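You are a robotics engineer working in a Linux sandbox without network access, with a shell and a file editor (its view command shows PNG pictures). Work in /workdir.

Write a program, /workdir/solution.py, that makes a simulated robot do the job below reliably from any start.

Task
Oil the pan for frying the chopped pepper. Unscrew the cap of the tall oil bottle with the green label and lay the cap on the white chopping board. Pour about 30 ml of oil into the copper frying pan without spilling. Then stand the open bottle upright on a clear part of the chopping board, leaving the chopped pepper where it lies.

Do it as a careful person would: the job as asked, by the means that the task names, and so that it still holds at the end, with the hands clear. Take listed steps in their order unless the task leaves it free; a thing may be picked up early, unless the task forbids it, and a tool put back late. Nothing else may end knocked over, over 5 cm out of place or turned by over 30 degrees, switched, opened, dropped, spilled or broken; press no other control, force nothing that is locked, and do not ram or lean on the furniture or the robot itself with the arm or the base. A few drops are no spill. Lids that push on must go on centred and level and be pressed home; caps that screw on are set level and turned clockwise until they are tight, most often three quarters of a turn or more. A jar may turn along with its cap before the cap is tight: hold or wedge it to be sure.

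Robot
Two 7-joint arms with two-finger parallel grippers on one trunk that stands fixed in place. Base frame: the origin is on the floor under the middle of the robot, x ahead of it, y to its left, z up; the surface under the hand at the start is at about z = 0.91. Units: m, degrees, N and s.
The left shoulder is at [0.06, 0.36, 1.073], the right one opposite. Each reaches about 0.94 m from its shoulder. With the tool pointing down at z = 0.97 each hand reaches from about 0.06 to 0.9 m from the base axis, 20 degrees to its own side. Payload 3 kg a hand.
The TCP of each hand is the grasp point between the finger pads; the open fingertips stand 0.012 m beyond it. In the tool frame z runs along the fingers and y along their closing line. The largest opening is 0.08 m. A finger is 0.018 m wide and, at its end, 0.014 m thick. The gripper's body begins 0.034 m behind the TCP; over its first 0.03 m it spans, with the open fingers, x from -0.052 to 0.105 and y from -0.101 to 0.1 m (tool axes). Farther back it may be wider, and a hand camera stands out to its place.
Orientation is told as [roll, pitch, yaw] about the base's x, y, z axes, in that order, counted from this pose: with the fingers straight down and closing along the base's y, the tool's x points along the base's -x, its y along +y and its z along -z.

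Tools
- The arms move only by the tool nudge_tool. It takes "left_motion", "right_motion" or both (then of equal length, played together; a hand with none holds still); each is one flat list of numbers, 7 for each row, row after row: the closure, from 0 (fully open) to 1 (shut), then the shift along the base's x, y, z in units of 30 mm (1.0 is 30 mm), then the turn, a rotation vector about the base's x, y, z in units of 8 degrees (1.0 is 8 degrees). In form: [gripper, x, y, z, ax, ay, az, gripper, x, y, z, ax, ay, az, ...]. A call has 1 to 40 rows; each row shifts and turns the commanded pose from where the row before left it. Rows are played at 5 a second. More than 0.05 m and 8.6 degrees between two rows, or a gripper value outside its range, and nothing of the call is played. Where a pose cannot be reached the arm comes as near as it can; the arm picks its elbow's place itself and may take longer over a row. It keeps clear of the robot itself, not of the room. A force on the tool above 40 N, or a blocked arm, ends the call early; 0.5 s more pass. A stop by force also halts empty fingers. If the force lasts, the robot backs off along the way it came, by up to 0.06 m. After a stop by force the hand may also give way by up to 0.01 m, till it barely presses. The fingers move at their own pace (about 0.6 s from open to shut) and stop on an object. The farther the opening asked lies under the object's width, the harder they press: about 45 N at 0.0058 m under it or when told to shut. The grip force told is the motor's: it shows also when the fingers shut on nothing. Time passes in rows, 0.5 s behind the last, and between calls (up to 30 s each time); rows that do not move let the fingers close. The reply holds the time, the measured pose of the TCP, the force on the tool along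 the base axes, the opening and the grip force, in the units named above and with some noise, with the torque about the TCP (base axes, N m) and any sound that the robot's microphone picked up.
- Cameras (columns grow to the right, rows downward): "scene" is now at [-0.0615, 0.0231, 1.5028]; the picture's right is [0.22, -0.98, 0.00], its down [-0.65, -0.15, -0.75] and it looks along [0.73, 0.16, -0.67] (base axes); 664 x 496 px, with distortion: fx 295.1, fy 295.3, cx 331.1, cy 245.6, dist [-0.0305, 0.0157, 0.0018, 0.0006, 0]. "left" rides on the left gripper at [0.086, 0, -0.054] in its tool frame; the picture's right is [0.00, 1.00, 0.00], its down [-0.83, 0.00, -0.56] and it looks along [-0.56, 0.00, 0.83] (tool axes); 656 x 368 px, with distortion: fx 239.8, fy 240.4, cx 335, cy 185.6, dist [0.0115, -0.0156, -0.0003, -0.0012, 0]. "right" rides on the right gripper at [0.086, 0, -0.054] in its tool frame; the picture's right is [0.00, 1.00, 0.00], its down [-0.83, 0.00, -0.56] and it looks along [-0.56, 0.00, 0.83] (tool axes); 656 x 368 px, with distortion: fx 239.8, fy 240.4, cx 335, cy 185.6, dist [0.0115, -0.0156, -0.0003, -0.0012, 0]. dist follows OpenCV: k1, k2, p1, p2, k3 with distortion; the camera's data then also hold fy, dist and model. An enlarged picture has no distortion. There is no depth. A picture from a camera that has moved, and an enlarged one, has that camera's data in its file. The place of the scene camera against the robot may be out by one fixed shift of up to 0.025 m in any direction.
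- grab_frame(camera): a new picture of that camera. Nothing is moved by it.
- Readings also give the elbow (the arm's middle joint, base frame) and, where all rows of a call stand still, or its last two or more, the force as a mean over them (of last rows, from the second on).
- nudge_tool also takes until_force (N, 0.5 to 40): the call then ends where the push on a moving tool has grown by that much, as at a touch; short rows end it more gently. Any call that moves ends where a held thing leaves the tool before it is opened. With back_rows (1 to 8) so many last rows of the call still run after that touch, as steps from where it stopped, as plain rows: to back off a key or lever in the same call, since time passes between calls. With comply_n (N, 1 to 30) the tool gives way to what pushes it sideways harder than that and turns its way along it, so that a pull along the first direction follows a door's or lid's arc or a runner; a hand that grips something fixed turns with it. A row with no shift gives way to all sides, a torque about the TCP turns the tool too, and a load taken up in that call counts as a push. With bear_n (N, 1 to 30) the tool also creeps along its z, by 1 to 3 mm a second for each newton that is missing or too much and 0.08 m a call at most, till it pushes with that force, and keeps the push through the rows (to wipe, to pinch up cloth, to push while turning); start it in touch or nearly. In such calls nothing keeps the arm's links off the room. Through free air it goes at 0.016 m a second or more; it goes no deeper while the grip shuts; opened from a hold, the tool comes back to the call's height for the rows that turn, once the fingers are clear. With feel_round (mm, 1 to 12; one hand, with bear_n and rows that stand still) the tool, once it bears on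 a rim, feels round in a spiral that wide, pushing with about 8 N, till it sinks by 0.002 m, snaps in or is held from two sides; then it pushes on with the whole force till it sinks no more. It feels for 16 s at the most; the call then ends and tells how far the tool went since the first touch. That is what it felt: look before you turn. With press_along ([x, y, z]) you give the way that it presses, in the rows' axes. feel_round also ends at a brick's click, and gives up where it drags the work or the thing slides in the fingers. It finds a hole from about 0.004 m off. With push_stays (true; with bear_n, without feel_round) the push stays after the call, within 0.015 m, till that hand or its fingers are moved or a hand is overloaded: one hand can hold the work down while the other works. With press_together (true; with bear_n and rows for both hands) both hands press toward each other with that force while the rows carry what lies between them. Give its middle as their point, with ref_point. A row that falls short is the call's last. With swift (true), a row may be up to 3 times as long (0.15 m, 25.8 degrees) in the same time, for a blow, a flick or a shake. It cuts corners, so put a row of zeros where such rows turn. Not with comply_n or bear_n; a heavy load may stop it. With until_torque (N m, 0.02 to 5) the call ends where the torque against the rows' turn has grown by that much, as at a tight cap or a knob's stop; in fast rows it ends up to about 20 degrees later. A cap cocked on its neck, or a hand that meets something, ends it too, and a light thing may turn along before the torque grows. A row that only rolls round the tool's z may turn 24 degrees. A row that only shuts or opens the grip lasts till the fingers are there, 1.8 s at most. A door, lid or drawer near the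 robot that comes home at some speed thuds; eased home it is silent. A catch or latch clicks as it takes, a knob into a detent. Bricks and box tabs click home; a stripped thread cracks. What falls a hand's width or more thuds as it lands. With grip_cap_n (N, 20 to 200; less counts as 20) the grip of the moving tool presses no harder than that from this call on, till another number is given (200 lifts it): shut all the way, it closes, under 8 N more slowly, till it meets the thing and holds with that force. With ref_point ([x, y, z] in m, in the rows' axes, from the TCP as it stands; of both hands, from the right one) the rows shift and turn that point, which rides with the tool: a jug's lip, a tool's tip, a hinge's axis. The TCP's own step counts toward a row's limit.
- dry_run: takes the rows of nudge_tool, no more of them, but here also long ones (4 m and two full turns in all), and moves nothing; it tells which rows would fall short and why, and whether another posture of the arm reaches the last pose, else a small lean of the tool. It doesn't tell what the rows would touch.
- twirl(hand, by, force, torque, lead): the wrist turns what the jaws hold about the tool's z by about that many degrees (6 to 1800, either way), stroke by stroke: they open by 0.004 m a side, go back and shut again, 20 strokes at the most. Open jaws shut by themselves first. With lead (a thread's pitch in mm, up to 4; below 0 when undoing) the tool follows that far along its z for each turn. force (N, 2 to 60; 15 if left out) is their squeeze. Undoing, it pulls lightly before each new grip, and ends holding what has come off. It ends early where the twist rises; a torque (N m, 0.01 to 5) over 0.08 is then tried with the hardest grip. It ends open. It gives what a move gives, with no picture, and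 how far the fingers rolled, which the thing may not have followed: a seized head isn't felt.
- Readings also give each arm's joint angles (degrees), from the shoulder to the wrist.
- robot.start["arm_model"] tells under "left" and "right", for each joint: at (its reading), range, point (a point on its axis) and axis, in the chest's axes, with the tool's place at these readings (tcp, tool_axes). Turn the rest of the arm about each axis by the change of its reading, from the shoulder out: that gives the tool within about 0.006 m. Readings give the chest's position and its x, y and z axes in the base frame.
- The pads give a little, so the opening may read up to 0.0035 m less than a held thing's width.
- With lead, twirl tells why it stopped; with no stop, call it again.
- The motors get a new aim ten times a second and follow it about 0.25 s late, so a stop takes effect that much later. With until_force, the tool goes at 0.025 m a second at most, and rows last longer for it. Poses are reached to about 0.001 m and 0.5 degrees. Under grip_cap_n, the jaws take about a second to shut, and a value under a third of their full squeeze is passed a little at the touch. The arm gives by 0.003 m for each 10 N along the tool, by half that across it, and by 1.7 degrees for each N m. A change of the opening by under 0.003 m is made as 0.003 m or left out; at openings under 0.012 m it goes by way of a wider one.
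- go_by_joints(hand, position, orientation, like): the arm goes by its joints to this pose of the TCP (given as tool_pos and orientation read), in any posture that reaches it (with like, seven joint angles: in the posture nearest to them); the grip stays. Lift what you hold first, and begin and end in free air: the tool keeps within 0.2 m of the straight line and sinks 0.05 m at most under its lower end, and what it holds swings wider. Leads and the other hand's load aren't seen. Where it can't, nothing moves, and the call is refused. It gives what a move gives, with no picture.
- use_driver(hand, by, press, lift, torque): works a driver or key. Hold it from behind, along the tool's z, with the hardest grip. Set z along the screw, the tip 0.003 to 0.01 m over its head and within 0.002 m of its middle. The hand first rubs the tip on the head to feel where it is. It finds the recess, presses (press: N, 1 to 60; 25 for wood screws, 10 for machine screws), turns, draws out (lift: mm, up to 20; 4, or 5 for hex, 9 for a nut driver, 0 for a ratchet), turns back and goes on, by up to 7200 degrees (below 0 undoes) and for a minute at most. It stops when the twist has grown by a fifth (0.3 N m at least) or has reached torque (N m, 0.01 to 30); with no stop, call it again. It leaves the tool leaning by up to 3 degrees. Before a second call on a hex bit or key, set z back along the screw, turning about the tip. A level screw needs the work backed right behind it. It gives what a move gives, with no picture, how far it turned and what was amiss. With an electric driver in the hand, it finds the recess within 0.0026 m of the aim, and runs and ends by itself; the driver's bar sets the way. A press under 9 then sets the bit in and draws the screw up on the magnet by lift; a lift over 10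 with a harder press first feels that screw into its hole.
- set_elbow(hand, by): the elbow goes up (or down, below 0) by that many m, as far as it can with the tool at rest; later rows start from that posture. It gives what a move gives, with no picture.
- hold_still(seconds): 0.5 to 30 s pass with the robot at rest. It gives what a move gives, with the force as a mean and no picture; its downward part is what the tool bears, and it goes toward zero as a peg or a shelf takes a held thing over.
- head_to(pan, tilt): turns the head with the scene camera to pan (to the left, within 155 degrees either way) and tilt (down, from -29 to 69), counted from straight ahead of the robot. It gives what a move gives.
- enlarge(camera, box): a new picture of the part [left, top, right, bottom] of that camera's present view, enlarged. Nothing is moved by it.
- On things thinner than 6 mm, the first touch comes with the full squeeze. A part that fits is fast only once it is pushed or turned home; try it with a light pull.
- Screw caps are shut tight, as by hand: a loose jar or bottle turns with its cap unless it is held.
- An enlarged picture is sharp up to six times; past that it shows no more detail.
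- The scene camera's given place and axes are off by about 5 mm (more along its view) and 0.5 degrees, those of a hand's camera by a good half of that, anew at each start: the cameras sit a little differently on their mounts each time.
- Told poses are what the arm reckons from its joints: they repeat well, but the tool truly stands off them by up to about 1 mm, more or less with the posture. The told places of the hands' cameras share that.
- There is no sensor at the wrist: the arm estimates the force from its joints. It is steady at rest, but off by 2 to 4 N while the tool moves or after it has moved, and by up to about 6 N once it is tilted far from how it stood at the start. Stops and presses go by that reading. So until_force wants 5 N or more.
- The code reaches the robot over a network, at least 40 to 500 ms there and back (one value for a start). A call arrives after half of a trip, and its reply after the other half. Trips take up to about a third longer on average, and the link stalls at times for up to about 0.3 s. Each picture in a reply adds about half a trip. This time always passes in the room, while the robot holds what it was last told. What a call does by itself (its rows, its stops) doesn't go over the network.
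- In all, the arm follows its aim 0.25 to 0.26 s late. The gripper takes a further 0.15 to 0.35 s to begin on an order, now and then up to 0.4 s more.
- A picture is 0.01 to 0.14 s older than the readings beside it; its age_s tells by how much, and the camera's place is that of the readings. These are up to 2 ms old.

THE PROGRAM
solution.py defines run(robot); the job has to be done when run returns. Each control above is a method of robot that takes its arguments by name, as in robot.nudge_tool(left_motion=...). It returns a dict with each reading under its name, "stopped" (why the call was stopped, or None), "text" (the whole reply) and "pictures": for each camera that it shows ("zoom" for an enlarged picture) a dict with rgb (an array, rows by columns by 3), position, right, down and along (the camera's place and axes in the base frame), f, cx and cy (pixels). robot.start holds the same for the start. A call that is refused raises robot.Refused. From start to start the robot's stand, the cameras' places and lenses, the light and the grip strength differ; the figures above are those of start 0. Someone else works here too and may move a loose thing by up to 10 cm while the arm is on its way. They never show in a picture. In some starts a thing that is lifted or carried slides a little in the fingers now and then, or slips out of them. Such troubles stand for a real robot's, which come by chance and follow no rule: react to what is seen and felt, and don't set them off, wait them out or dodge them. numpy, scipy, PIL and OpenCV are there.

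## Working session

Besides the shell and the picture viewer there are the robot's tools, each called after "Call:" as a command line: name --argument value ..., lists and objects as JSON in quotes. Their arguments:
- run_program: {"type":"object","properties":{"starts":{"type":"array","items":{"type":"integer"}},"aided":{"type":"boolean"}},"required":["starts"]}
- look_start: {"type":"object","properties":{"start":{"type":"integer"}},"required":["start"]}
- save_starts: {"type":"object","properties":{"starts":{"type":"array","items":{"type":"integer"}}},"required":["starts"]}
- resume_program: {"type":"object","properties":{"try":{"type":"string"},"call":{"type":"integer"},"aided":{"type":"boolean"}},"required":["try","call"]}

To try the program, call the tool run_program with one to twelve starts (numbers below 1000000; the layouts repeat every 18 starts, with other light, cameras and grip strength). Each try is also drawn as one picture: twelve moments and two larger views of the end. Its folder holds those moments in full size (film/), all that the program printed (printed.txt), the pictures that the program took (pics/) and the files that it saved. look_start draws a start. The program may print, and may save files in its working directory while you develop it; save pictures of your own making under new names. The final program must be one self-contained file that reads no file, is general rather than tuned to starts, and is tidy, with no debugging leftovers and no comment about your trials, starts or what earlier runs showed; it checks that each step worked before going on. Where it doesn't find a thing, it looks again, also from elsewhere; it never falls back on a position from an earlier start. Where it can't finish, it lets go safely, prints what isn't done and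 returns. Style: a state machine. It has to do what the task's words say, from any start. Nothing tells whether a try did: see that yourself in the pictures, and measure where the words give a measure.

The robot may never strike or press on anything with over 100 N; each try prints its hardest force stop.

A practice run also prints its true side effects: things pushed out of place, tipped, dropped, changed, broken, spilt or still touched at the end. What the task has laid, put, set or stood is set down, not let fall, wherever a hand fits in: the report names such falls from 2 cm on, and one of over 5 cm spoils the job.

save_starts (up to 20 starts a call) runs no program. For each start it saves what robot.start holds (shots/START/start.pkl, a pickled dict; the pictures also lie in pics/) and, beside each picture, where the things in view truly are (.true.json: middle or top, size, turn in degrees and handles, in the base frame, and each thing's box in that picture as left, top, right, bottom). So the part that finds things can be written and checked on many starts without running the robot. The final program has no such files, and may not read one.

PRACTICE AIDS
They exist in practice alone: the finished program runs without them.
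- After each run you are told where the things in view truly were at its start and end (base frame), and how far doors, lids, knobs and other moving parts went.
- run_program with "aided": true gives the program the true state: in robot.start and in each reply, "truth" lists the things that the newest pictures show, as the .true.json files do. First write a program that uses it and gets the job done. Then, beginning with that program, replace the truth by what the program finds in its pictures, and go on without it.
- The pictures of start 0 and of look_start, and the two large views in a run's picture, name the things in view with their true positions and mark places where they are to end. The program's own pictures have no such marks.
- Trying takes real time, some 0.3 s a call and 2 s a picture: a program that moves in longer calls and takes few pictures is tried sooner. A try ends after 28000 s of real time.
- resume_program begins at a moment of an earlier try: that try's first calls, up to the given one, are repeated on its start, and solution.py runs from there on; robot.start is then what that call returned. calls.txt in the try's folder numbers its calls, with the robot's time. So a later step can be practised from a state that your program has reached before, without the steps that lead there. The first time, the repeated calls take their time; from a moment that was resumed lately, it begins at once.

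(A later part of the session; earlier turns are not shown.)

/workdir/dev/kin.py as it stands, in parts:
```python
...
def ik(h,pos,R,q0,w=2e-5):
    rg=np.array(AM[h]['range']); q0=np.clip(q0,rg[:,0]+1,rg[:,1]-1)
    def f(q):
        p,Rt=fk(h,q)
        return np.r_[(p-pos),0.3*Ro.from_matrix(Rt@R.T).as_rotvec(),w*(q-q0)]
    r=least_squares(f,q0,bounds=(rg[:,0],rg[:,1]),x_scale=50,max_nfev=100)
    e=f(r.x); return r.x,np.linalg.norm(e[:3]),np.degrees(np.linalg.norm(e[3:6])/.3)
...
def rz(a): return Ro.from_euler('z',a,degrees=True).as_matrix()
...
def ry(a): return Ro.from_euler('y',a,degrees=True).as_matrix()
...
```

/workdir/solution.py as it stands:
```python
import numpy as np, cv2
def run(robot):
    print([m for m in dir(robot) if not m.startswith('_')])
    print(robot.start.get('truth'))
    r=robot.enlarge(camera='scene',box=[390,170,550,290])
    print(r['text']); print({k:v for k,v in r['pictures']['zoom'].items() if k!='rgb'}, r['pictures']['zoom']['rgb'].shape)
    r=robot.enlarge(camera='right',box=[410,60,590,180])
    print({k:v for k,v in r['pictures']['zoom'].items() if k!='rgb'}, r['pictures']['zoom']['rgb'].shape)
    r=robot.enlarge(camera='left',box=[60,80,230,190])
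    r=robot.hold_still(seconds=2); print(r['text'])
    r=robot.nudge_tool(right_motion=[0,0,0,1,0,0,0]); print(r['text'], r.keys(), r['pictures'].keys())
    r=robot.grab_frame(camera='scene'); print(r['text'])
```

Call:
run_program --starts '[0]' --aided true

```text
start 0: the program ran to its end; ended at 5 s after 6 calls; force stops 0; side effects: none; picture: runs/002_start0/film.png
truly, at the start (base frame, m): olive oil bottle middle [0.525, -0.15, 1.054], turned -90.0 degrees; frying pan middle [0.505, 0.347, 0.953], turned -90.0 degrees; chopping board top [0.81, -0.07, 0.919], turned -88.0 degrees; lid middle [0.525, -0.15, 1.191], turned -90.0 degrees
truly, at the end (base frame, m): olive oil bottle middle [0.525, -0.15, 1.054], turned -90.0 degrees; frying pan middle [0.505, 0.347, 0.953], turned -90.0 degrees; chopping board top [0.81, -0.07, 0.919], turned -88.0 degrees; lid middle [0.525, -0.15, 1.191], turned -90.0 degrees
), 'along': array([ 0.7283,  0.1639, -0.6654]), 'f': 1203.9, 'cx': -240.6, 'cy': 314.9, 'age_s': 0.049} (498, 664, 3)
{'position': array([ 0.4239, -0.3411,  1.393 ]), 'right': array([-1.1e-03,  1.0e+00, -6.0e-04]), 'down': array([0.8265, 0.0011, 0.5631]), 'along': array([ 5.631e-01,  1.000e-04, -8.265e-01]), 'f': 733.7, 'cx': -184.9, 'cy': 390.0, 'age_s': 0.044} (373, 656, 3)
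time_s: 3.7
left_tool_pos: [0.4555, 0.1674, 1.4053]
left_orientation: [0.0, 0.0, 0.0]
left_contact_force: [0.2, -0.1, -0.2]
left_mean force: [0.2, -0.05, -0.13]
left_moment: [0.0, 0.01, -0.01]
left_gripper_width: 0.0799
left_finger_force: 0.1
left_joint angles: [14.8, -10.9, 9.1, 80.0, 1.9, 110.8, 24.3]
left_elbow: [0.0758, 0.342, 1.399]
right_tool_pos: [0.5098, -0.3409, 1.3384]
right_orientation: [0.0, 0.0, 0.0]
right_contact_force: [0.0, 0.0, 0.0]
right_mean force: [0.01, -0.01, -0.01]
right_moment: [0.0, -0.01, 0.0]
right_gripper_width: 0.0799
right_finger_force: 0.0
right_joint angles: [3.0, -15.1, -0.4, 95.4, -0.1, 99.7, 2.6]
right_elbow: [0.058, -0.361, 1.4]
chest position: [0.0002, -0.0, 1.0731]
chest axes: [[1.0, 0.0, 0.0], [0.0, 1.0, 0.0], [0.0, 0.0, 1.0]]
head pan, tilt: [12.7, 41.7]
time_s: 4.7
left_tool_pos: [0.4556, 0.1672, 1.4053]
left_orientation: [0.0, 0.0, 0.0]
left_contact_force: [0.1, -0.9, -0.8]
left_moment: [0.07, 0.0, 0.02]
left_gripper_width: 0.0799
left_finger_force: 0.0
left_joint angles: [14.8, -10.9, 9.1, 80.0, 1.8, 110.8, 24.3]
left_elbow: [0.0758, 0.342, 1.399]
right_tool_pos: [0.5104, -0.3412, 1.3683]
right_orientation: [0.0, -0.1, 0.0]
right_contact_force: [0.7, -1.2, -1.2]
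right_moment: [-0.01, 0.01, -0.04]
right_gripper_width: 0.0799
right_finger_force: 0.1
right_joint angles: [2.9, -12.7, -0.4, 88.2, -0.1, 104.4, 2.5]
right_elbow: [0.071, -0.3601, 1.3989]
right joints allow a turn about the tool's z of: [120.0, -210.0]
chest position: [0.0003, -0.0001, 1.0731]
chest axes: [[1.0, 0.0, -0.0001], [0.0, 1.0, 0.0001], [0.0001, -0.0001, 1.0]]
head pan, tilt: [12.7, 41.7] dict_keys(['stopped', 'text', 'time_s', 'left_tool_pos', 'left_orientation', 'left_contact_force', 'left_moment', 'left_gripper_width', 'left_finger_force', 'left_joint angles', 'left_elbow', 'right_tool_pos', 'right_orientation', 'right_contact_force', 'right_moment', 'right_gripper_width', 'right_finger_force', 'right_joint angles', 'right_elbow', "right joints allow a turn about the tool's z of", 'chest position', 'chest axes', 'head pan, tilt', 'truth', 'pictures']) dict_keys([])
taken
```

```bash
cd /workdir; ls -R runs | head -50; head -c 2500 runs/002_start0/printed.txt; cat runs/002_start0/calls.txt
```

```text
runs:
002_start0

runs/002_start0:
calls.txt
film
film.png
pics
printed.txt
solution.py

runs/002_start0/film:
00_0s.png
01_0s.png
02_0s.png
03_5s.png
04_5s.png
05_5s.png
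06_5s.png
07_5s.png
08_5s.png
09_5s.png
10_5s.png
11_5s.png

runs/002_start0/pics:
000_left.json
000_left.png
000_right.json
000_right.png
000_scene.json
000_scene.png
001_zoom.json
001_zoom.png
002_zoom.json
002_zoom.png
003_zoom.json
003_zoom.png
006_scene.json
006_scene.png
['Refused', 'start']
[{'name': 'olive oil bottle', 'centre': [0.525, -0.15, 1.054], 'size': [0.062, 0.062, 0.288], 'yaw': -90.0, 'tilt': 0, 'foot_top_z': [0.91, 1.198]}, {'name': 'frying pan', 'centre': [0.505, 0.347, 0.953], 'size': [0.496, 0.302, 0.085], 'yaw': -90.0, 'tilt': 0, 'foot_top_z': [0.91, 0.995], 'handles': [[0.505, 0.52, 0.984]]}, {'name': 'chopping board', 'top': [0.81, -0.07, 0.919], 'size': [0.33, 0.25], 'yaw': -88.0}, {'name': 'lid', 'centre': [0.525, -0.15, 1.191], 'size': [0.033, 0.033, 0.02], 'yaw': -90.0, 'tilt': 0, 'foot_top_z': [1.181, 1.201]}]
4.08 times; it has an f, cx and cy of its own
{'position': array([-0.0615,  0.0231,  1.5028]), 'right': array([ 0.2195, -0.9756,  0.    ]), 'down': array([-0.6492, -0.1461, -0.7465]), 'along': array([ 0.7283,  0.1639, -0.6654]), 'f': 1203.9, 'cx': -240.6, 'cy': 314.9, 'age_s': 0.049} (498, 664, 3)
{'position': array([ 0.4239, -0.3411,  1.393 ]), 'right': array([-1.1e-03,  1.0e+00, -6.0e-04]), 'down': array([0.8265, 0.0011, 0.5631]), 'along': array([ 5.631e-01,  1.000e-04, -8.265e-01]), 'f': 733.7, 'cx': -184.9, 'cy': 390.0, 'age_s': 0.044} (373, 656, 3)
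time_s: 3.7
left_tool_pos: [0.4555, 0.1674, 1.4053]
left_orientation: [0.0, 0.0, 0.0]
left_contact_force: [0.2, -0.1, -0.2]
left_mean force: [0.2, -0.05, -0.13]
left_moment: [0.0, 0.01, -0.01]
left_gripper_width: 0.0799
left_finger_force: 0.1
left_joint angles: [14.8, -10.9, 9.1, 80.0, 1.9, 110.8, 24.3]
left_elbow: [0.0758, 0.342, 1.399]
right_tool_pos: [0.5098, -0.3409, 1.3384]
right_orientation: [0.0, 0.0, 0.0]
right_contact_force: [0.0, 0.0, 0.0]
right_mean force: [0.01, -0.01, -0.01]
right_moment: [0.0, -0.01, 0.0]
right_gripper_width: 0.0799
right_finger_force: 0.0
right_joint angles: [3.0, -15.1, -0.4, 95.4, -0.1, 99.7, 2.6]
right_elbow: [0.058, -0.361, 1.4]
chest position: [0.0002, -0.0, 1.0731]
chest axes: [[1.0, 0.0, 0.0], [0.0, 1.0, 0.0], [0.0, 0.0, 1.0]]
head pan, tilt: [12.7, 41.7]
time_s: 4.7
left_tool_pos: [0.4556, 0.1672, 1.4053]
left_orientation: [0.0, 0.0, 0.0]
left_contact_force: [0.1, -0.9, -0.8]
left_moment: [0.07, 0.0, 0.02]
left_gripper_width: 0.0799
left_finger_force: 0.0
left_joint angles: [14.8, -10.9, 9.1, 80.0, 1.8, 110.8, 24.3]
left_elbow: [0.0758, 0.342, 1.399]
right_tool_pos: [0.5104, -0.3412, 1.3683]
right_orientation: [0.0, -0.1, 0.0]
right_contact_force: [0.7, -1.2, -1.2]
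right_moment: [-0.01, 0.01, -0.04]
right_gripper_width: 0.0799
right_finger_force: 0.1
right_joint angles: [2.9, -12.7, -0.4, 88.2, -0.1, 1041 0.2 s enlarge
2 0.5 s enlarge
3 0.9 s enlarge
4 3.7 s hold_still
5 4.7 s nudge_tool
6 5.0 s grab_frame
```

```bash
cd /workdir; python3 -c "
from PIL import Image
W=Image.new('RGB',(664+656,760))
p='runs/002_start0/pics/'
W.paste(Image.open(p+'001_zoom.png'),(0,0));W.paste(Image.open(p+'002_zoom.png'),(664,0));W.paste(Image.open(p+'003_zoom.png'),(664,375))
W.save('/tmp/m.png')"
```

```text
(no output)
```

View /tmp/m.png

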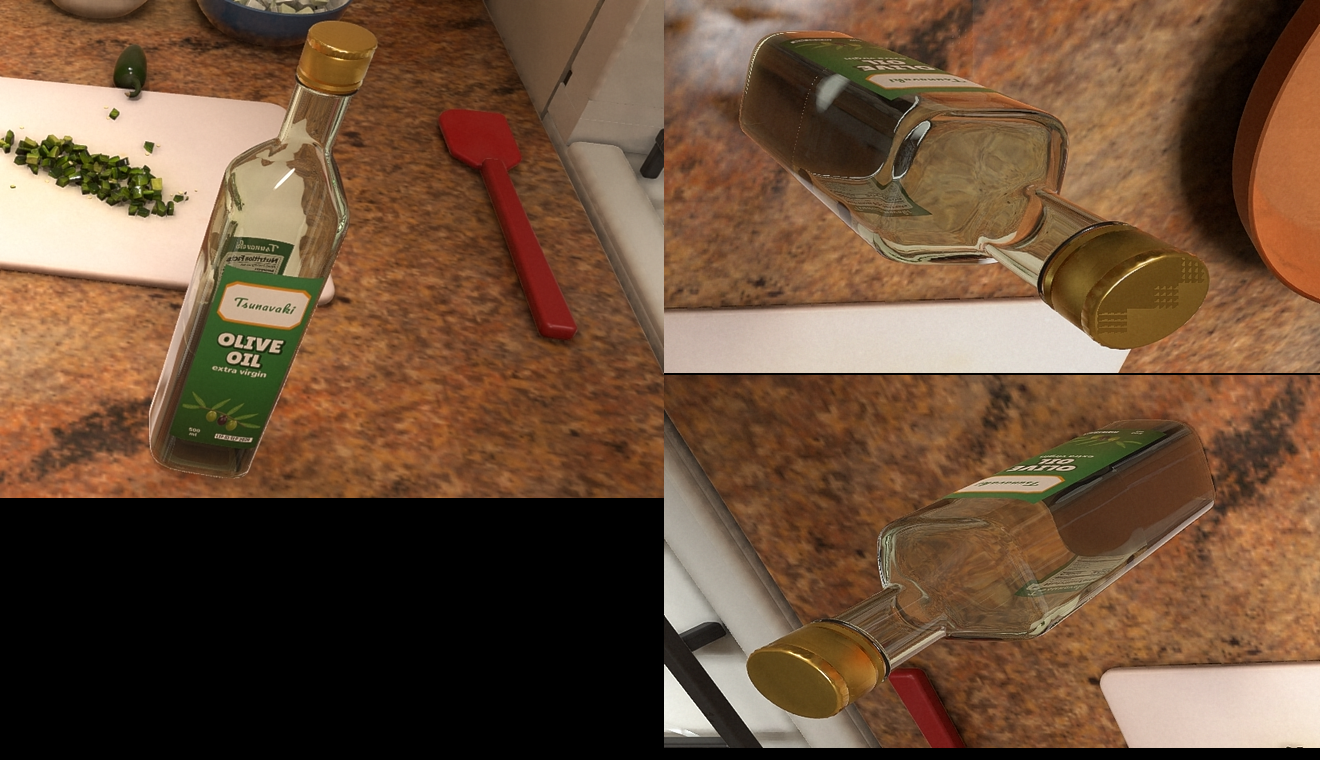

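```bash
cd /workdir; cat > dev/lib0.py <<'E'
import numpy as np, cv2, pickle
from scipy.spatial.transform import Rotation as Ro
np.set_printoptions(precision=4,suppress=True,linewidth=200)
R0=np.diag([-1.,1,-1])
def rot(v): return Ro.from_rotvec(np.asarray(v,float),degrees=True).as_matrix()
def frame(z,x):
    z=np.array(z,float); z/=np.linalg.norm(z); x=np.array(x,float); x-=z*(x@z); x/=np.linalg.norm(x)
    return np.c_[x,np.cross(z,x),z]
def hd(a): return np.array([np.cos(np.radians(a)),np.sin(np.radians(a)),0])
UP=np.array([0,0,1.])
class Rig:
    def __init__(s,robot):
        s.robot=robot; s.st=dict(robot.start); s.grip={h:(0. if s.st[h+'_finger_force']<5 else 1.) for h in('left','right')}; s.n=0
    def call(s,name,**k):
        r=getattr(s.robot,name)(**k); s.st.update(r); s.n+=1
        if r.get('stopped'): print('STOPPED',name,r['stopped'])
        return r
    def pose(s,h):
        return np.array(s.st[h+'_tool_pos']),Ro.from_euler('xyz',s.st[h+'_orientation'],degrees=True).as_matrix()@R0
    def show(s,h,tag=''):
        t=s.st; print(s.n,tag,'t',t['time_s'],h,t[h+'_tool_pos'],t[h+'_orientation'],'F',t[h+'_contact_force'],'mF',t.get(h+'_mean force'),'M',t[h+'_moment'],'w',t[h+'_gripper_width'],t[h+'_finger_force'],'q',t[h+'_joint angles'])
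    def move(s,h,p=None,R=None,step=.035,turn=7.,ref=None,settle=0,**k):
        p0,Ra=s.pose(h)
        if ref is not None: p0=p0+ref; k['ref_point']=list(map(float,ref))
        d=np.zeros(3) if p is None else np.asarray(p)-p0
        w=np.zeros(3) if R is None else Ro.from_matrix(R@Ra.T).as_rotvec(degrees=True)
        n=int(np.ceil(max(np.linalg.norm(d)/step,np.linalg.norm(w)/turn,1)))
        wt=np.ones(n)
        if n>2: wt=np.r_[.33,.67,np.ones(n-1),.67,.33]
        wt/=wt.sum()
        rows=[[s.grip[h],*(d*a/.03),*(w*a/8)] for a in wt]+[[s.grip[h],0,0,0,0,0,0]]*settle
        for i in range(0,len(rows),40):
            r=s.call('nudge_tool',**{h+'_motion':[float(x) for row in rows[i:i+40] for x in row]},**k)
            if r['stopped']: break
        return r
    def jaws(s,h,c,**k):
        s.grip[h]=c
        return s.call('nudge_tool',**{h+'_motion':[c,0,0,0,0,0,0]*3},**k)
    def truth(s):
        return {t['name']:t for t in s.st.get('truth',[])}
    def zoom(s,cam,pic,P,rad):
        d=np.asarray(P)-pic['position']; z=d@pic['along']; u=pic['cx']+pic['f']*(d@pic['right'])/z; v=pic['cy']+pic['f']*(d@pic['down'])/z
        H,W=pic['rgb'].shape[:2]; b=pic['f']*rad/z; a=b*W/H
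        return s.call('enlarge',camera=cam,box=[int(max(0,u-a)),int(max(0,v-b)),int(min(W,u+a)),int(min(H,v+b))])['pictures']['zoom']
    def grab(s,cam): return s.call('grab_frame',camera=cam)['pictures'][cam]
E
cat > /tmp/body.py <<'E'
def run(robot):
    g=Rig(robot); T=g.truth(); b=np.array(T['olive oil bottle']['centre']); lid=np.array(T['lid']['centre'])
    Rg=frame([0,1,0],UP)
    g.move('right',[b[0],b[1]-.13,1.25],Rg); g.show('right')
    g.move('right',[b[0],b[1]-.13,1.08],Rg); g.show('right')
    pic=g.grab('right'); g.grab('scene')
    g.move('right',[b[0],b[1]-.08,1.02],Rg); g.show('right')
    pic=g.grab('right')
    g.move('right',[b[0],b[1]-.004,1.02],Rg,step=.015); g.show('right')
    g.jaws('right',1); g.show('right','gripped')
    g.grab('right')
    Rl=rot([0,0,-45])@R0
    g.move('left',lid+[0,0,.08],Rl); g.show('left')
    g.grab('left')
    g.move('left',lid+[0,0,.003],Rl,step=.015); g.show('left')
    g.grab('left');g.grab('scene')
    r=g.call('twirl',hand='left',by=-720,force=30,torque=2,lead=-3); print(r['text'])
    g.grab('left');g.grab('scene'); print(g.truth())
E
cat dev/lib0.py /tmp/body.py > solution.py
```

```text
(no output)
```

Call:
run_program --starts '[0]' --aided true

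```text
start 0: the program ran to its end; ended at 59 s after 17 calls; force stops 0; side effects: oil is still touched; oil/cap is still touched; picture: runs/003_start0/film.png
truly, at the start (base frame, m): olive oil bottle middle [0.525, -0.15, 1.054], turned -90.0 degrees; frying pan middle [0.505, 0.347, 0.953], turned -90.0 degrees; chopping board top [0.81, -0.07, 0.919], turned -88.0 degrees; lid middle [0.525, -0.15, 1.191], turned -90.0 degrees
truly, at the end (base frame, m): olive oil bottle middle [0.525, -0.15, 1.054], turned -90.0 degrees; frying pan middle [0.505, 0.347, 0.953], turned -90.0 degrees; chopping board top [0.81, -0.07, 0.919], turned -88.0 degrees; lid middle [0.525, -0.15, 1.201], turned -3.0 degrees; top drawer unit drawer middle [0.591, -0.12, 0.785], slid to 0.0 (shut 0.0, open 0.475); jalapeno piece middle [0.756, -0.118, 0.922], turned -93.0 degrees; jalapeno piece middle [0.756, -0.11, 0.922], turned -85.0 degrees; jalapeno piece middle [0.761, -0.126, 0.921], turned -91.0 degrees; jalapeno piece middle [0.762, -0.131, 0.923], turned -91.0 degrees; jalapeno piece middle [0.765, -0.138, 0.922], turned -91.0 degrees; jalapeno piece middle [0.765, -0.113, 0.922], turned -89.0 degrees; jalapeno piece middle [0.766, -0.096, 0.928], turned -124.0 degrees; jalapeno piece middle [0.771, -0.111, 0.928], turned -113.0 degrees; jalapeno piece middle [0.767, -0.095, 0.922], turned -90.0 degrees; jalapeno piece middle [0.772, -0.118, 0.921], turned -93.0 degrees; jalapeno piece middle [0.774, -0.12, 0.926], turned -82.0 degrees
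truly, parts that move: top drawer unit drawer slides from 0 (shut) to 475 (open) mm: 0 at the start, 0 to 0 on the way, 0 at the end; gas range front left knob turns from 0 (shut) to 160 (open) degrees: 0 at the start, 0 to 0 on the way, 0 at the end
 0.0799 0.1 q [2.6, 10.0, -2.8, 136.5, 90.1, 90.3, 33.3]
8 gripped t 14.6 right [0.5251, -0.154, 1.0207] [41.0, 89.8, -49.1] F [2.8, -0.7, 0.1] mF [2.68, -0.62, 0.18] M [-0.23, -0.28, 0.18] w 0.0614 44.9 q [2.6, 10.0, -2.8, 136.6, 90.1, 90.3, 33.2]
10  t 18.8 left [0.5228, -0.1397, 1.2739] [-0.4, -0.2, -43.8] F [1.1, -2.5, -1.8] mF [0.45, -0.96, -1.65] M [0.32, 0.07, -0.07] w 0.0799 0.0 q [41.0, 40.9, 18.0, 27.7, -12.2, 112.1, 6.3]
12  t 21.7 left [0.5244, -0.15, 1.1937] [0.5, 0.1, -44.7] F [1.2, -1.2, 1.1] mF [0.45, -0.96, -1.65] M [0.13, 0.03, -0.06] w 0.0799 0.0 q [32.2, 29.1, 23.8, 61.8, -11.9, 91.3, 8.4]
STOPPED twirl it has come off its thread and is still held
time_s: 57.9
left_tool_pos: [0.5244, -0.1504, 1.2036]
left_orientation: [0.4, -0.2, 45.2]
left_contact_force: [2.1, -1.7, -2.6]
left_moment: [0.21, 0.09, -0.03]
left_gripper_width: 0.0319
left_finger_force: 26.7
left_joint angles: [42.8, 28.8, 7.8, 58.6, -3.9, 93.2, 94.6]
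left_elbow: [0.2171, 0.2, 1.31]
right_tool_pos: [0.5251, -0.1539, 1.0207]
right_orientation: [32.2, 89.9, -57.9]
right_contact_force: [1.1, -1.5, 0.0]
right_moment: [-0.2, -0.22, 0.0]
right_gripper_width: 0.0614
right_finger_force: 44.9
right_joint angles: [2.6, 10.0, -2.8, 136.6, 90.1, 90.3, 33.3]
right_elbow: [0.1961, -0.3578, 1.3702]
chest position: [0.0002, -0.0, 1.0731]
chest axes: [[1.0, 0.0, 0.0], [0.0, 1.0, 0.0], [0.0, 0.0, 1.0]]
head pan, tilt: [12.7, 41.7]
fingers rolled: -450.0
strokes: 4
stopped: it has come off its thread and is still held
{'olive oil bottle': {'name': 'olive oil bottle', 'centre': [0.525, -0.15, 1.054], 'size': [0.062, 0.062, 0.288], 'yaw': -90.0, 'tilt': 0, 'foot_top_z': [0.91, 1.198]}, 'frying pan': {'name': 'frying pan', 'centre': [0.505, 0.347, 0.953], 'size': [0.496, 0.302, 0.085], 'yaw': -90.0, 'tilt': 0, 'foot_top_z': [0.91, 0.995], 'handles': [[0.505, 0.52, 0.984]]}, 'chopping board': {'name': 'chopping board', 'top': [0.81, -0.07, 0.919], 'size': [0.33, 0.25], 'yaw': -88.0}, 'lid': {'name': 'lid', 'centre': [0.525, -0.15, 1.201], 'size': [0.033, 0.033, 0.02], 'yaw': -3.0, 'tilt': 1, 'foot_top_z': [1.191, 1.212]}, 'top drawer unit drawer': {'name': 'top drawer unit drawer', 'centre': [0.591, -0.12, 0.785], 'handles': [[0.347, -0.12, 0.803]], 'moves': 'slides', 'axis': [-1.0, 0.0, 0.0], 'now': 0.0, 'shut_open': [0.0, 0.475]}, 'jalapeno piece': {'name': 'jalapeno piece', 'centre': [0.774, -0.12, 0.926], 'size': [0.012, 0.008, 0.005], 'yaw': -82.0, 'tilt': 85, 'foot_top_z': [0.92, 0.932]}}
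```

```bash
cd /workdir; head -c 1500 runs/003_start0/printed.txt; ls runs/003_start0/pics | grep png; cat > dev/mont.py <<'E'
import sys, numpy as np
from PIL import Image, ImageDraw
def mont(files,cols=3,w=None,out='/tmp/m.png',labels=None):
    ims=[Image.open(f).convert('RGB') if isinstance(f,str) else Image.fromarray(f) for f in files]
    if w: ims=[i.resize((w,int(i.height*w/i.width)),Image.LANCZOS) for i in ims]
    W=max(i.width for i in ims); rows=[ims[i:i+cols] for i in range(0,len(ims),cols)]
    H=[max(i.height for i in r) for r in rows]
    M=Image.new('RGB',(W*min(cols,len(ims)),sum(H))); d=ImageDraw.Draw(M); k=0
    for j,r in enumerate(rows):
        for i,im in enumerate(r):
            M.paste(im,(W*i,sum(H[:j])))
            lab=labels[k] if labels else (files[k].split('/')[-1] if isinstance(files[k],str) else str(k))
            d.text((W*i+3,sum(H[:j])+2),lab,fill=(0,255,255)); k+=1
    M.save(out)
if __name__=='__main__':
    mont(sys.argv[3:],int(sys.argv[1]),int(sys.argv[2]))
E
python3 dev/mont.py 3 520 runs/003_start0/pics/0{03,04,06,09,11,13,14,16,17}*.png
```

```text
1  t 4.9 right [0.5252, -0.28, 1.249] [-28.4, 89.8, -118.2] F [1.5, -2.2, -0.1] mF None M [-0.16, -0.35, 0.18] w 0.0799 0.0 q [-5.8, -9.4, -11.4, 127.0, 80.0, 104.3, 61.3]
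2  t 7.2 right [0.5251, -0.2804, 1.0799] [171.2, 89.8, 81.1] F [1.5, -1.7, -0.3] mF None M [-0.14, -0.31, 0.02] w 0.0799 0.1 q [-6.0, 5.5, -11.6, 133.2, 77.6, 102.4, 39.9]
5  t 10.0 right [0.5253, -0.2297, 1.0201] [168.8, 89.8, 78.7] F [1.6, -1.1, -1.8] mF None M [0.01, -0.15, 0.07] w 0.0799 0.1 q [-2.7, 11.3, -8.0, 135.2, 82.3, 97.3, 33.0]
7  t 12.9 right [0.5253, -0.1539, 1.0208] [33.7, 89.8, -56.3] F [2.9, -0.7, 0.2] mF None M [-0.24, -0.3, 0.23] w 0.0799 0.1 q [2.6, 10.0, -2.8, 136.5, 90.1, 90.3, 33.3]
8 gripped t 14.6 right [0.5251, -0.154, 1.0207] [41.0, 89.8, -49.1] F [2.8, -0.7, 0.1] mF [2.68, -0.62, 0.18] M [-0.23, -0.28, 0.18] w 0.0614 44.9 q [2.6, 10.0, -2.8, 136.6, 90.1, 90.3, 33.2]
10  t 18.8 left [0.5228, -0.1397, 1.2739] [-0.4, -0.2, -43.8] F [1.1, -2.5, -1.8] mF [0.45, -0.96, -1.65] M [0.32, 0.07, -0.07] w 0.0799 0.0 q [41.0, 40.9, 18.0, 27.7, -12.2, 112.1, 6.3]
12  t 21.7 left [0.5244, -0.15, 1.1937] [0.5, 0.1, -44.7] F [1.2, -1.2, 1.1] mF [0.45, -0.96, -1.65] M [0.13, 0.03, -0.06] w 0.0799 0.0 q [32.2, 29.1, 23.8, 61.8, -11.9, 91.3, 8.4]
STOPPED twirl it has come off its thread and is still held
time_s: 57.9
left_tool_pos: [0.5244, -0.1504, 1.2036]
left_orientation: [0.4, -0.2, 45.2]
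left_contact_force: [2.1, -1.7, -2.6]
left_moment: [0.21, 0.09, -0.03]
left_gripper_width: 0.0319
left_fing000_left.png
000_right.png
000_scene.png
004_right.png
005_scene.png
007_right.png
011_right.png
014_left.png
016_left.png
017_scene.png
020_left.png
021_scene.pngTraceback (most recent call last):
  File "/workdir/dev/mont.py", line 16, in <module>
    mont(sys.argv[3:],int(sys.argv[1]),int(sys.argv[2]))
    ~~~~^^^^^^^^^^^^^^^^^^^^^^^^^^^^^^^^^^^^^^^^^^^^^^^^
  File "/workdir/dev/mont.py", line 4, in mont
    ims=[Image.open(f).convert('RGB') if isinstance(f,str) else Image.fromarray(f) for f in files]
         ~~~~~~~~~~^^^
    fp = builtins.open(filename, "rb")
FileNotFoundError: [Errno 2] No such file or directory: 'runs/003_start0/pics/003*.png'
```

View /tmp/m.png

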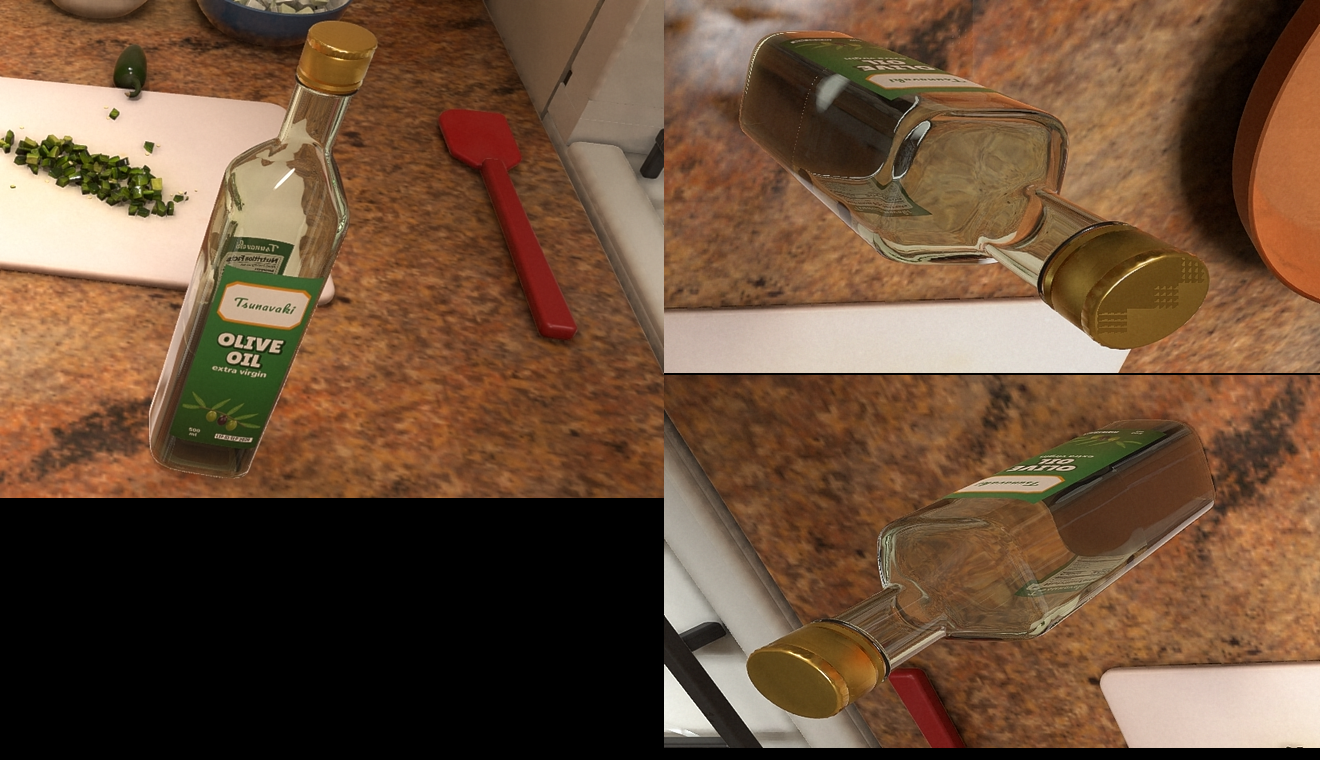

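```bash
cd /workdir; cat runs/003_start0/calls.txt | tr '\n' ';'; python3 dev/mont.py 3 520 runs/003_start0/pics/0{04,07,11,14,16,20,05,17,21}*.png
```

```text
1 4.9 s nudge_tool;2 7.2 s nudge_tool;3 7.5 s grab_frame;4 7.8 s grab_frame;5 10.0 s nudge_tool;6 10.2 s grab_frame;7 12.9 s nudge_tool;8 14.6 s nudge_tool;9 14.9 s grab_frame;10 18.8 s nudge_tool;11 19.0 s grab_frame;12 21.7 s nudge_tool;13 21.9 s grab_frame;14 22.3 s grab_frame;15 57.9 s twirl;16 58.2 s grab_frame;17 58.6 s grab_frame;
```

View /tmp/m.png

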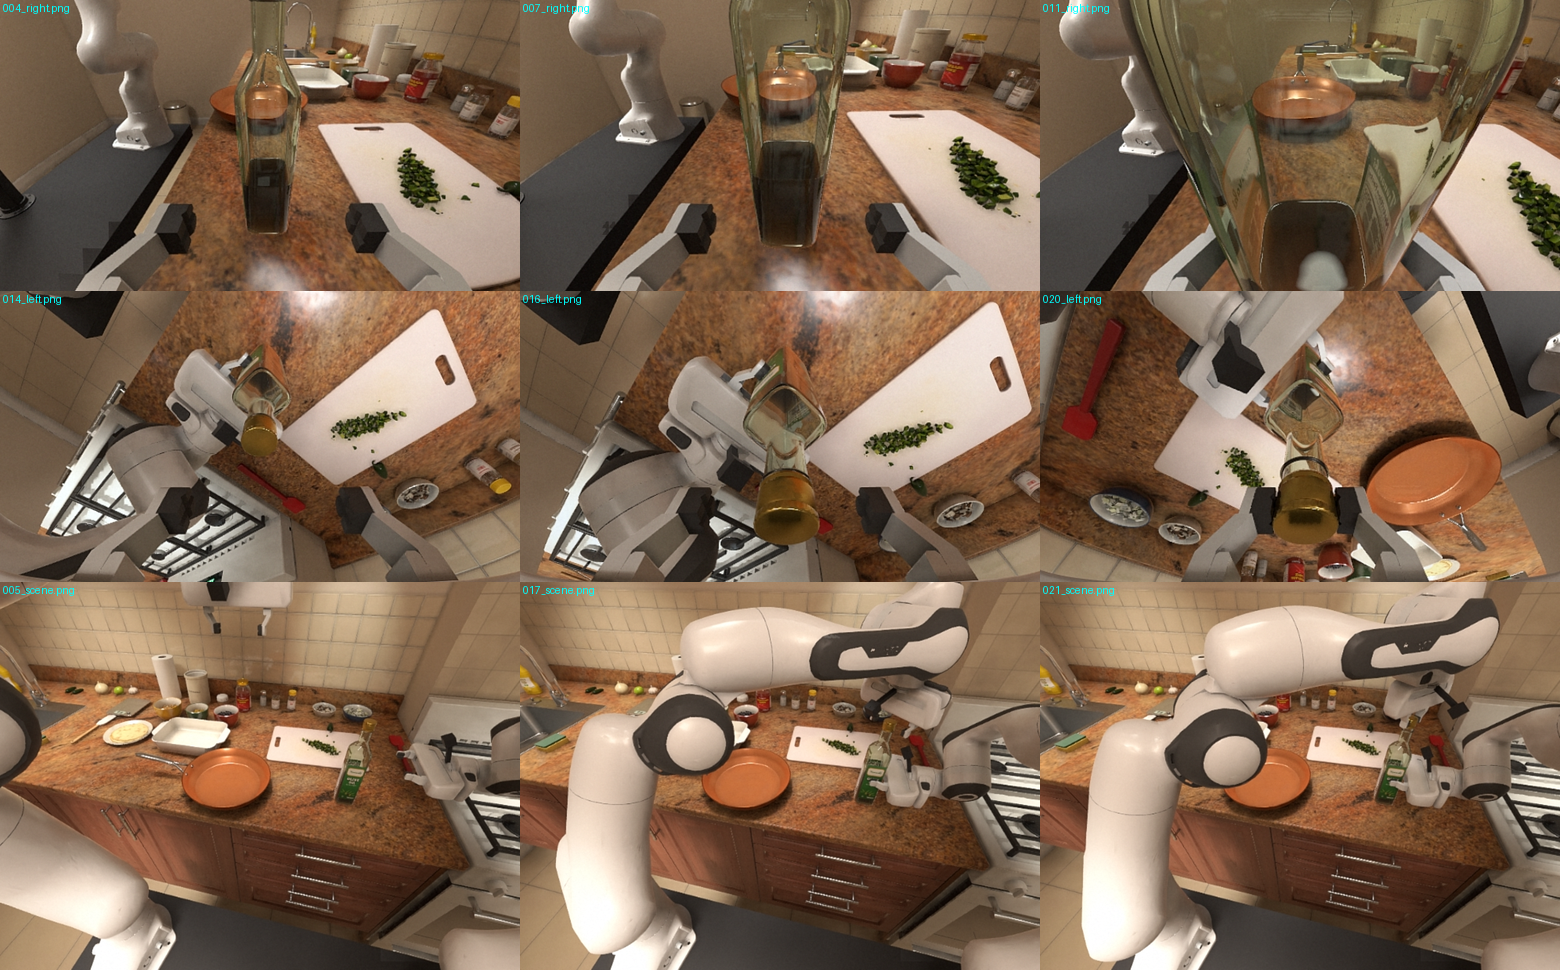

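```bash
cd /workdir; cat > /tmp/t.py <<'E'
import sys; sys.path.insert(0,'/workdir/dev')
from kin import *
np.set_printoptions(precision=2,suppress=True,linewidth=200)
def hd(a): return np.array([np.cos(np.radians(a)),np.sin(np.radians(a)),0])
print('left: cap on board')
for p in [(.72,.03),(.77,.03),(.80,.0),(.84,.0),(.87,0.03),(.77,-.08),(.87,-.05)]:
    az=np.degrees(np.arctan2(p[1]-.36,p[0]-.06))
    for t in (0,10,20,30):
        R=rz(az)@ry(-t)@R0
        q,e,a=ik('left',np.array([*p,.935]),R,np.array([30,50,0,50,0,100,0.]))
        print(p,t,q.round(0),round(e,3),round(a,1))
        if e<.001 and q[3]>35: break
print('right: pour by roll')
for pan in [(.505,.25),(.555,.25),(.505,.30),(.6,.35),(.505,.4)]:
  for psi in (20,45,70,90):
    for side in (1,-1):
        m=hd(psi+90*side); p=np.array([*pan,1.04])-.19*m
        R=frame(hd(psi),m)
        q,e,a=ik('right',p,R,np.array([30,20,10,110,100,50,34-90*side]))
        print(pan,psi,side,p,q.round(0),round(e,3),round(a,1))
E
python3 /tmp/t.py
```

```text
left: cap on board
(0.72, 0.03) 0 [28. 42. -1. 76.  1. 62. -0.] 0.0 0.0
(0.77, 0.03) 0 [26. 54. -1. 55.  1. 71. -0.] 0.0 0.0
(0.8, 0.0) 0 [26. 70.  0. 27. -0. 81.  0.] 0.012 1.7
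(0.8, 0.0) 10 [26. 57. -1. 52.  1. 61. -0.] 0.0 0.0
(0.84, 0.0) 0 [25. 71.  0. 27. -0. 78.  0.] 0.037 4.9
(0.84, 0.0) 10 [25. 72.  0. 27. -0. 70.  0.] 0.013 1.6
(0.84, 0.0) 20 [25. 61. -1. 49.  1. 50. -0.] 0.0 0.0
(0.87, 0.03) 0 [22. 71.  0. 27. -0. 76.  0.] 0.048 6.2
(0.87, 0.03) 10 [22. 72.  0. 27. -0. 68.  0.] 0.024 2.9
(0.87, 0.03) 20 [22. 73. -0. 27.  0. 60. -0.] 0.002 0.2
(0.87, 0.03) 30 [23. 59. -2. 57.  2. 34. -1.] 0.0 0.0
(0.77, -0.08) 0 [32. 70.  0. 27. -0. 80.  0.] 0.021 2.8
(0.77, -0.08) 10 [32. 64.  0. 40. -0. 66.  0.] 0.0 0.0
(0.87, -0.05) 0 [27. 72.  0. 27. -0. 73.  0.] 0.071 9.0
(0.87, -0.05) 10 [27. 73.  0. 27. -0. 65.  0.] 0.049 5.7
(0.87, -0.05) 20 [27. 74.  0. 27. -0. 57.  0.] 0.027 2.8
(0.87, -0.05) 30 [27. 76. -0. 27.  0. 47.  0.] 0.007 0.6
right: pour by roll
(0.505, 0.25) 20 1 [0.57 0.07 1.04] [120.  99. -88. 112. 164.  12.  25.] 0.008 3.4
(0.505, 0.25) 20 -1 [0.44 0.43 1.04] [ 69.  77. -20.   6. 164. -30. 119.] 0.068 35.4
(0.505, 0.25) 45 1 [0.64 0.12 1.04] [ -15.   43.   59.  106.  164.   37. -114.] 0.004 2.1
(0.505, 0.25) 45 -1 [0.37 0.38 1.04] [ 85.  40. -25.  77. 164.  12. 119.] 0.05 24.5
(0.505, 0.25) 70 1 [0.68 0.19 1.04] [ 28.  40.  11.  86. 128.  44. -55.] 0.0 0.0
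(0.505, 0.25) 70 -1 [0.33 0.31 1.04] [ -2.  73.  79. 112. 164.  39.  32.] 0.011 5.0
(0.505, 0.25) 90 1 [0.7  0.25 1.04] [ 30.  57.  10.  60. 101.  55. -32.] 0.0 0.0
(0.505, 0.25) 90 -1 [0.32 0.25 1.04] [ 40.  14.  22. 127. 143.  53. 108.] 0.0 0.0
(0.555, 0.25) 20 1 [0.62 0.07 1.04] [111.  99. -90. 105. 164.  13.  25.] 0.009 3.8
(0.555, 0.25) 20 -1 [0.49 0.43 1.04] [ 65.  77. -18.   6. 164. -26. 119.] 0.068 33.5
(0.555, 0.25) 45 1 [0.69 0.12 1.04] [  8.  35.  32.  97. 164.  36. -95.] 0.0 0.1
(0.555, 0.25) 45 -1 [0.42 0.38 1.04] [ 79.  44. -22.  70. 164.  11. 119.] 0.045 21.7
(0.555, 0.25) 70 1 [0.73 0.19 1.04] [ 27.  48.  11.  73. 120.  42. -48.] 0.0 0.0
(0.555, 0.25) 70 -1 [0.38 0.31 1.04] [  8.  45.  61. 107. 164.  38.  64.] 0.005 2.5
(0.555, 0.25) 90 1 [0.75 0.25 1.04] [ 45.  82. -51.  26. 145.  65. -10.] 0.002 0.1
(0.555, 0.25) 90 -1 [0.37 0.25 1.04] [ 37.  17.  20. 122. 137.  53. 112.] 0.0 0.0
(0.505, 0.3) 20 1 [0.57 0.12 1.04] [116.  99. -89. 102. 164.   5.  25.] 0.004 1.8
(0.505, 0.3) 20 -1 [0.44 0.48 1.04] [ 69.  77. -19.   6. 164. -25. 119.] 0.085 37.0
(0.505, 0.3) 45 1 [0.64 0.17 1.04] [ -15.   60.   68.   98.  164.   34. -131.] 0.008 3.9
(0.505, 0.3) 45 -1 [0.37 0.43 1.04] [ 73.  78. -15.   6. 164. -21. 119.] 0.043 20.0
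(0.505, 0.3) 70 1 [0.68 0.24 1.04] [ 32.  46.  12.  75. 127.  38. -54.] 0.0 0.0
(0.505, 0.3) 70 -1 [0.33 0.36 1.04] [  5.  99.  90. 100. 164.  35.   5.] 0.011 5.1
(0.505, 0.3) 90 1 [0.7  0.3  1.04] [ 37.  69.   7.  39.  98.  51. -23.] 0.0 0.0
(0.505, 0.3) 90 -1 [0.32 0.3  1.04] [ 43.  21.  22. 117. 144.  48. 107.] 0.0 0.0
(0.6, 0.35) 20 1 [0.66 0.17 1.04] [ 95.  99. -92.  73. 164.  -2.  25.] 0.001 0.3
(0.6, 0.35) 20 -1 [0.54 0.53 1.04] [ 65.  77. -16.  11. 164. -13. 119.] 0.128 36.3
(0.6, 0.35) 45 1 [0.73 0.22 1.04] [  11.   63.   49.   61.  164.   19. -117.] 0.001 0.6
(0.6, 0.35) 45 -1 [0.47 0.48 1.04] [ 67.  81. -14.   6. 164. -10. 119.] 0.047 17.0
(0.6, 0.35) 70 1 [0.78 0.29 1.04] [ 53.  85. -65.  26. 162.  40. -10.] 0.023 0.3
(0.6, 0.35) 70 -1 [0.42 0.41 1.04] [ 29.  56.  50.  75. 164.  25.  65.] 0.002 1.1
(0.6, 0.35) 90 1 [0.79 0.35 1.04] [ 52.  85. -64.  26. 159.  57.  -8.] 0.089 4.9
(0.6, 0.35) 90 -1 [0.41 0.35 1.04] [ 42.  34.  20.  96. 132.  43. 116.] 0.0 0.0
(0.505, 0.4) 20 1 [0.57 0.22 1.04] [105.  95. -87.  75. 161. -11.  24.] 0.0 0.0
(0.505, 0.4) 20 -1 [0.44 0.58 1.04] [ 71.  77. -17.  10. 164. -15. 119.] 0.141 41.1
(0.505, 0.4) 45 1 [0.64 0.27 1.04] [  -2.   99.   94.   77.  164.   29. -175.] 0.008 4.3
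(0.505, 0.4) 45 -1 [0.37 0.53 1.04] [ 74.  80. -14.   6. 164. -12. 119.] 0.064 22.2
(0.505, 0.4) 70 1 [0.68 0.34 1.04] [ 43.  68.  10.  38. 115.  25. -38.] 0.0 0.0
(0.505, 0.4) 70 -1 [0.33 0.46 1.04] [ 26.  99.  95.  71. 164.  26.   5.] 0.008 4.0
(0.505, 0.4) 90 1 [0.7  0.4  1.04] [ 59.  86. -68.  26. 163.  53.  -7.] 0.056 2.5
(0.505, 0.4) 90 -1 [0.32 0.4  1.04] [ 51.  35.  21.  94. 144.  38. 107.] 0.0 0.0
```

```bash
cd /workdir; cat > /tmp/body.py <<'E'
def run(robot):
    g=Rig(robot); g.grip={'left':1.,'right':1.}
    p,R=g.pose('left')
    g.jaws('left',1,grip_cap_n=25); g.show('left')
    g.move('left',p+[0,0,.03],step=.01); g.show('left')
    Rl=rot([0,0,-25])@R0
    g.move('left',[.6,.0,1.2],Rl); g.move('left',[.73,.03,1.0],Rl); g.grab('left')
    g.move('left',[.73,.03,.945],Rl); g.show('left')
    g.move('left',[.73,.03,.925],Rl,step=.003,until_force=6); g.show('left')
    g.jaws('left',.3); g.move('left',[.72,.03,1.05],Rl); g.grab('left')
    g.grip['left']=0
    g.move('left',[.40,.45,1.25],rot([0,0,0])@R0); g.show('left')
    g.call('hold_still',seconds=3); g.show('right','before lift')
    pic=g.grab('right'); g.call('enlarge',camera='right',box=[225,230,465,365])
    p,R=g.pose('right')
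    g.move('right',p+[0,0,.03],step=.01); g.show('right')
    for i in range(2):
        g.move('right'); g.show('right','zero row')
    g.call('hold_still',seconds=3); g.show('right','lifted')
    g.call('hold_still',seconds=3); g.show('right','lifted')
    g.grab('right'); g.grab('scene'); print(g.truth()['olive oil bottle'])
    g.move('right',[.505,0.02,1.05],step=.02); g.show('right')
    Rg=frame([0,1,0],UP)
    g.move('right',[.505,0.05,1.03],rot([-45,0,0])@Rg,turn=4); g.show('right'); g.grab('right'); g.grab('scene'); print(g.truth()['olive oil bottle'])
    g.move('right',[.505,0.05,1.03],rot([-70,0,0])@Rg,turn=3); g.show('right'); g.grab('right'); g.grab('scene'); print(g.truth()['olive oil bottle'])
    g.grab('left')
E
cat dev/lib0.py /tmp/body.py > solution.py
```

```text
(no output)
```

Call:
resume_program --try "003_start0" --call 17 --aided true

```text
start 0: the program ran to its end; ended at 110 s after 29 calls; force stops 0; side effects: oil tipped; oil is still touched; picture: runs/004_start0/film.png
truly, at the start (base frame, m): olive oil bottle middle [0.525, -0.15, 1.054], turned -90.0 degrees; frying pan middle [0.505, 0.347, 0.953], turned -90.0 degrees; chopping board top [0.81, -0.07, 0.919], turned -88.0 degrees; lid middle [0.525, -0.15, 1.191], turned -90.0 degrees
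truly, at the end (base frame, m): olive oil bottle middle [0.505, 0.083, 1.038], turned -89.0 degrees; frying pan middle [0.505, 0.347, 0.953], turned -90.0 degrees; chopping board top [0.81, -0.07, 0.919], turned -88.0 degrees; lid middle [0.731, 0.03, 0.929], turned -73.0 degrees; top drawer unit drawer middle [0.591, -0.12, 0.785], slid to 0.0 (shut 0.0, open 0.475); jalapeno piece middle [0.783, -0.054, 0.922], turned -88.0 degrees; jalapeno piece middle [0.766, -0.096, 0.928], turned -124.0 degrees; jalapeno piece middle [0.776, -0.073, 0.922], turned -94.0 degrees; jalapeno piece middle [0.756, -0.11, 0.922], turned -85.0 degrees; jalapeno piece middle [0.771, -0.085, 0.922], turned -92.0 degrees; jalapeno piece middle [0.767, -0.095, 0.922], turned -90.0 degrees; jalapeno piece middle [0.786, -0.064, 0.927], turned -91.0 degrees; jalapeno piece middle [0.795, -0.031, 0.922], turned -94.0 degrees; jalapeno piece middle [0.776, -0.087, 0.927], turned -87.0 degrees; jalapeno piece middle [0.756, -0.118, 0.922], turned -93.0 degrees; jalapeno piece middle [0.8, -0.028, 0.928], turned -99.0 degrees
truly, parts that move: top drawer unit drawer slides from 0 (shut) to 475 (open) mm: 0 at the start, 0 to 0 on the way, 0 at the end; gas range front left knob turns from 0 (shut) to 160 (open) degrees: 0 at the start, 0 to 0 on the way, 0 at the end; second drawer unit drawer slides from 0 (shut) to 475 (open) mm: 0 at the start, 0 to 0 on the way, 0 at the end
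6] [0.2, 0.1, -25.1] F [0.9, -2.4, -0.1] mF [1.13, -1.97, -2.04] M [0.21, -0.13, -0.05] w 0.0317 28.3 q [20.7, 44.8, 8.0, 72.6, -6.6, 63.2, 4.3]
11  t 81.6 left [0.3986, 0.4506, 1.2503] [0.4, -0.1, 0.1] F [1.4, -2.6, 0.0] mF [0.85, -2.46, -0.82] M [0.41, -0.01, 0.03] w 0.0797 0.0 q [-1.2, -37.3, -9.3, 126.7, -5.9, 90.1, -8.5]
12 before lift t 85.4 right [0.5252, -0.1543, 1.0204] [30.5, 89.9, -59.6] F [0.7, -2.1, 0.5] mF [0.69, -2.1, 0.54] M [-0.26, -0.12, 0.09] w 0.0614 45.0 q [2.6, 10.0, -2.8, 136.6, 90.1, 90.3, 33.3]
15  t 88.2 right [0.5253, -0.1546, 1.0504] [32.4, 89.7, -57.6] F [1.4, -1.1, -6.8] mF [0.69, -2.1, 0.54] M [-0.12, -0.17, -0.06] w 0.0614 45.1 q [2.5, 6.0, -2.8, 137.0, 89.9, 90.1, 36.8]
16 zero row t 89.2 right [0.5253, -0.1546, 1.0503] [32.2, 89.8, -57.9] F [1.3, -1.0, -6.7] mF [1.32, -1.01, -6.78] M [-0.13, -0.17, -0.07] w 0.0614 45.4 q [2.5, 6.0, -2.8, 137.0, 89.9, 90.1, 36.8]
17 zero row t 90.2 right [0.5253, -0.1546, 1.0503] [32.6, 89.8, -57.5] F [1.2, -1.0, -6.8] mF [1.31, -1.01, -6.78] M [-0.13, -0.18, -0.08] w 0.0614 44.9 q [2.5, 6.0, -2.8, 137.0, 89.9, 90.1, 36.8]
18 lifted t 93.9 right [0.5253, -0.1546, 1.0503] [32.4, 89.8, -57.6] F [1.3, -0.9, -6.8] mF [1.28, -0.96, -6.79] M [-0.12, -0.18, -0.08] w 0.0614 45.4 q [2.5, 6.0, -2.8, 137.0, 89.9, 90.1, 36.8]
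19 lifted t 97.7 right [0.5253, -0.1546, 1.0503] [32.4, 89.8, -57.6] F [1.3, -1.0, -6.8] mF [1.3, -0.98, -6.82] M [-0.12, -0.18, -0.08] w 0.0614 45.0 q [2.5, 6.0, -2.8, 137.0, 89.9, 90.1, 36.8]
{'name': 'olive oil bottle', 'centre': [0.525, -0.15, 1.084], 'size': [0.062, 0.062, 0.288], 'yaw': -90.0, 'tilt': 0, 'foot_top_z': [0.94, 1.228]}
22  t 101.6 right [0.5053, 0.0205, 1.05] [30.9, 89.8, -59.1] F [1.8, -1.3, -6.3] mF [1.3, -0.98, -6.82] M [-0.27, -0.16, 0.13] w 0.0614 45.6 q [14.7, 8.6, 9.3, 133.3, 108.4, 74.2, 35.2]
23  t 105.4 right [0.5047, 0.0504, 1.0304] [0.0, 45.2, -90.1] F [0.8, -1.2, -6.1] mF [1.3, -0.98, -6.82] M [-0.08, -0.12, 0.08] w 0.0614 45.5 q [24.4, 5.1, 13.7, 126.1, 65.2, 36.7, 77.4]
{'name': 'olive oil bottle', 'centre': [0.505, 0.077, 1.052], 'size': [0.062, 0.062, 0.288], 'yaw': -90.0, 'tilt': 45, 'foot_top_z': [0.927, 1.176]}
26  t 109.3 right [0.505, 0.0502, 1.0304] [-0.2, 19.9, -89.9] F [-0.3, -0.2, -7.2] mF [1.3, -0.98, -6.82] M [0.1, -0.14, -0.08] w 0.0614 44.8 q [29.3, 6.9, 10.9, 120.1, 21.1, 42.2, 115.4]
{'name': 'olive oil bottle', 'centre': [0.505, 0.083, 1.038], 'size': [0.062, 0.062, 0.288], 'yaw': -89.0, 'tilt': 70, 'foot_top_z': [0.96, 1.117]}
```

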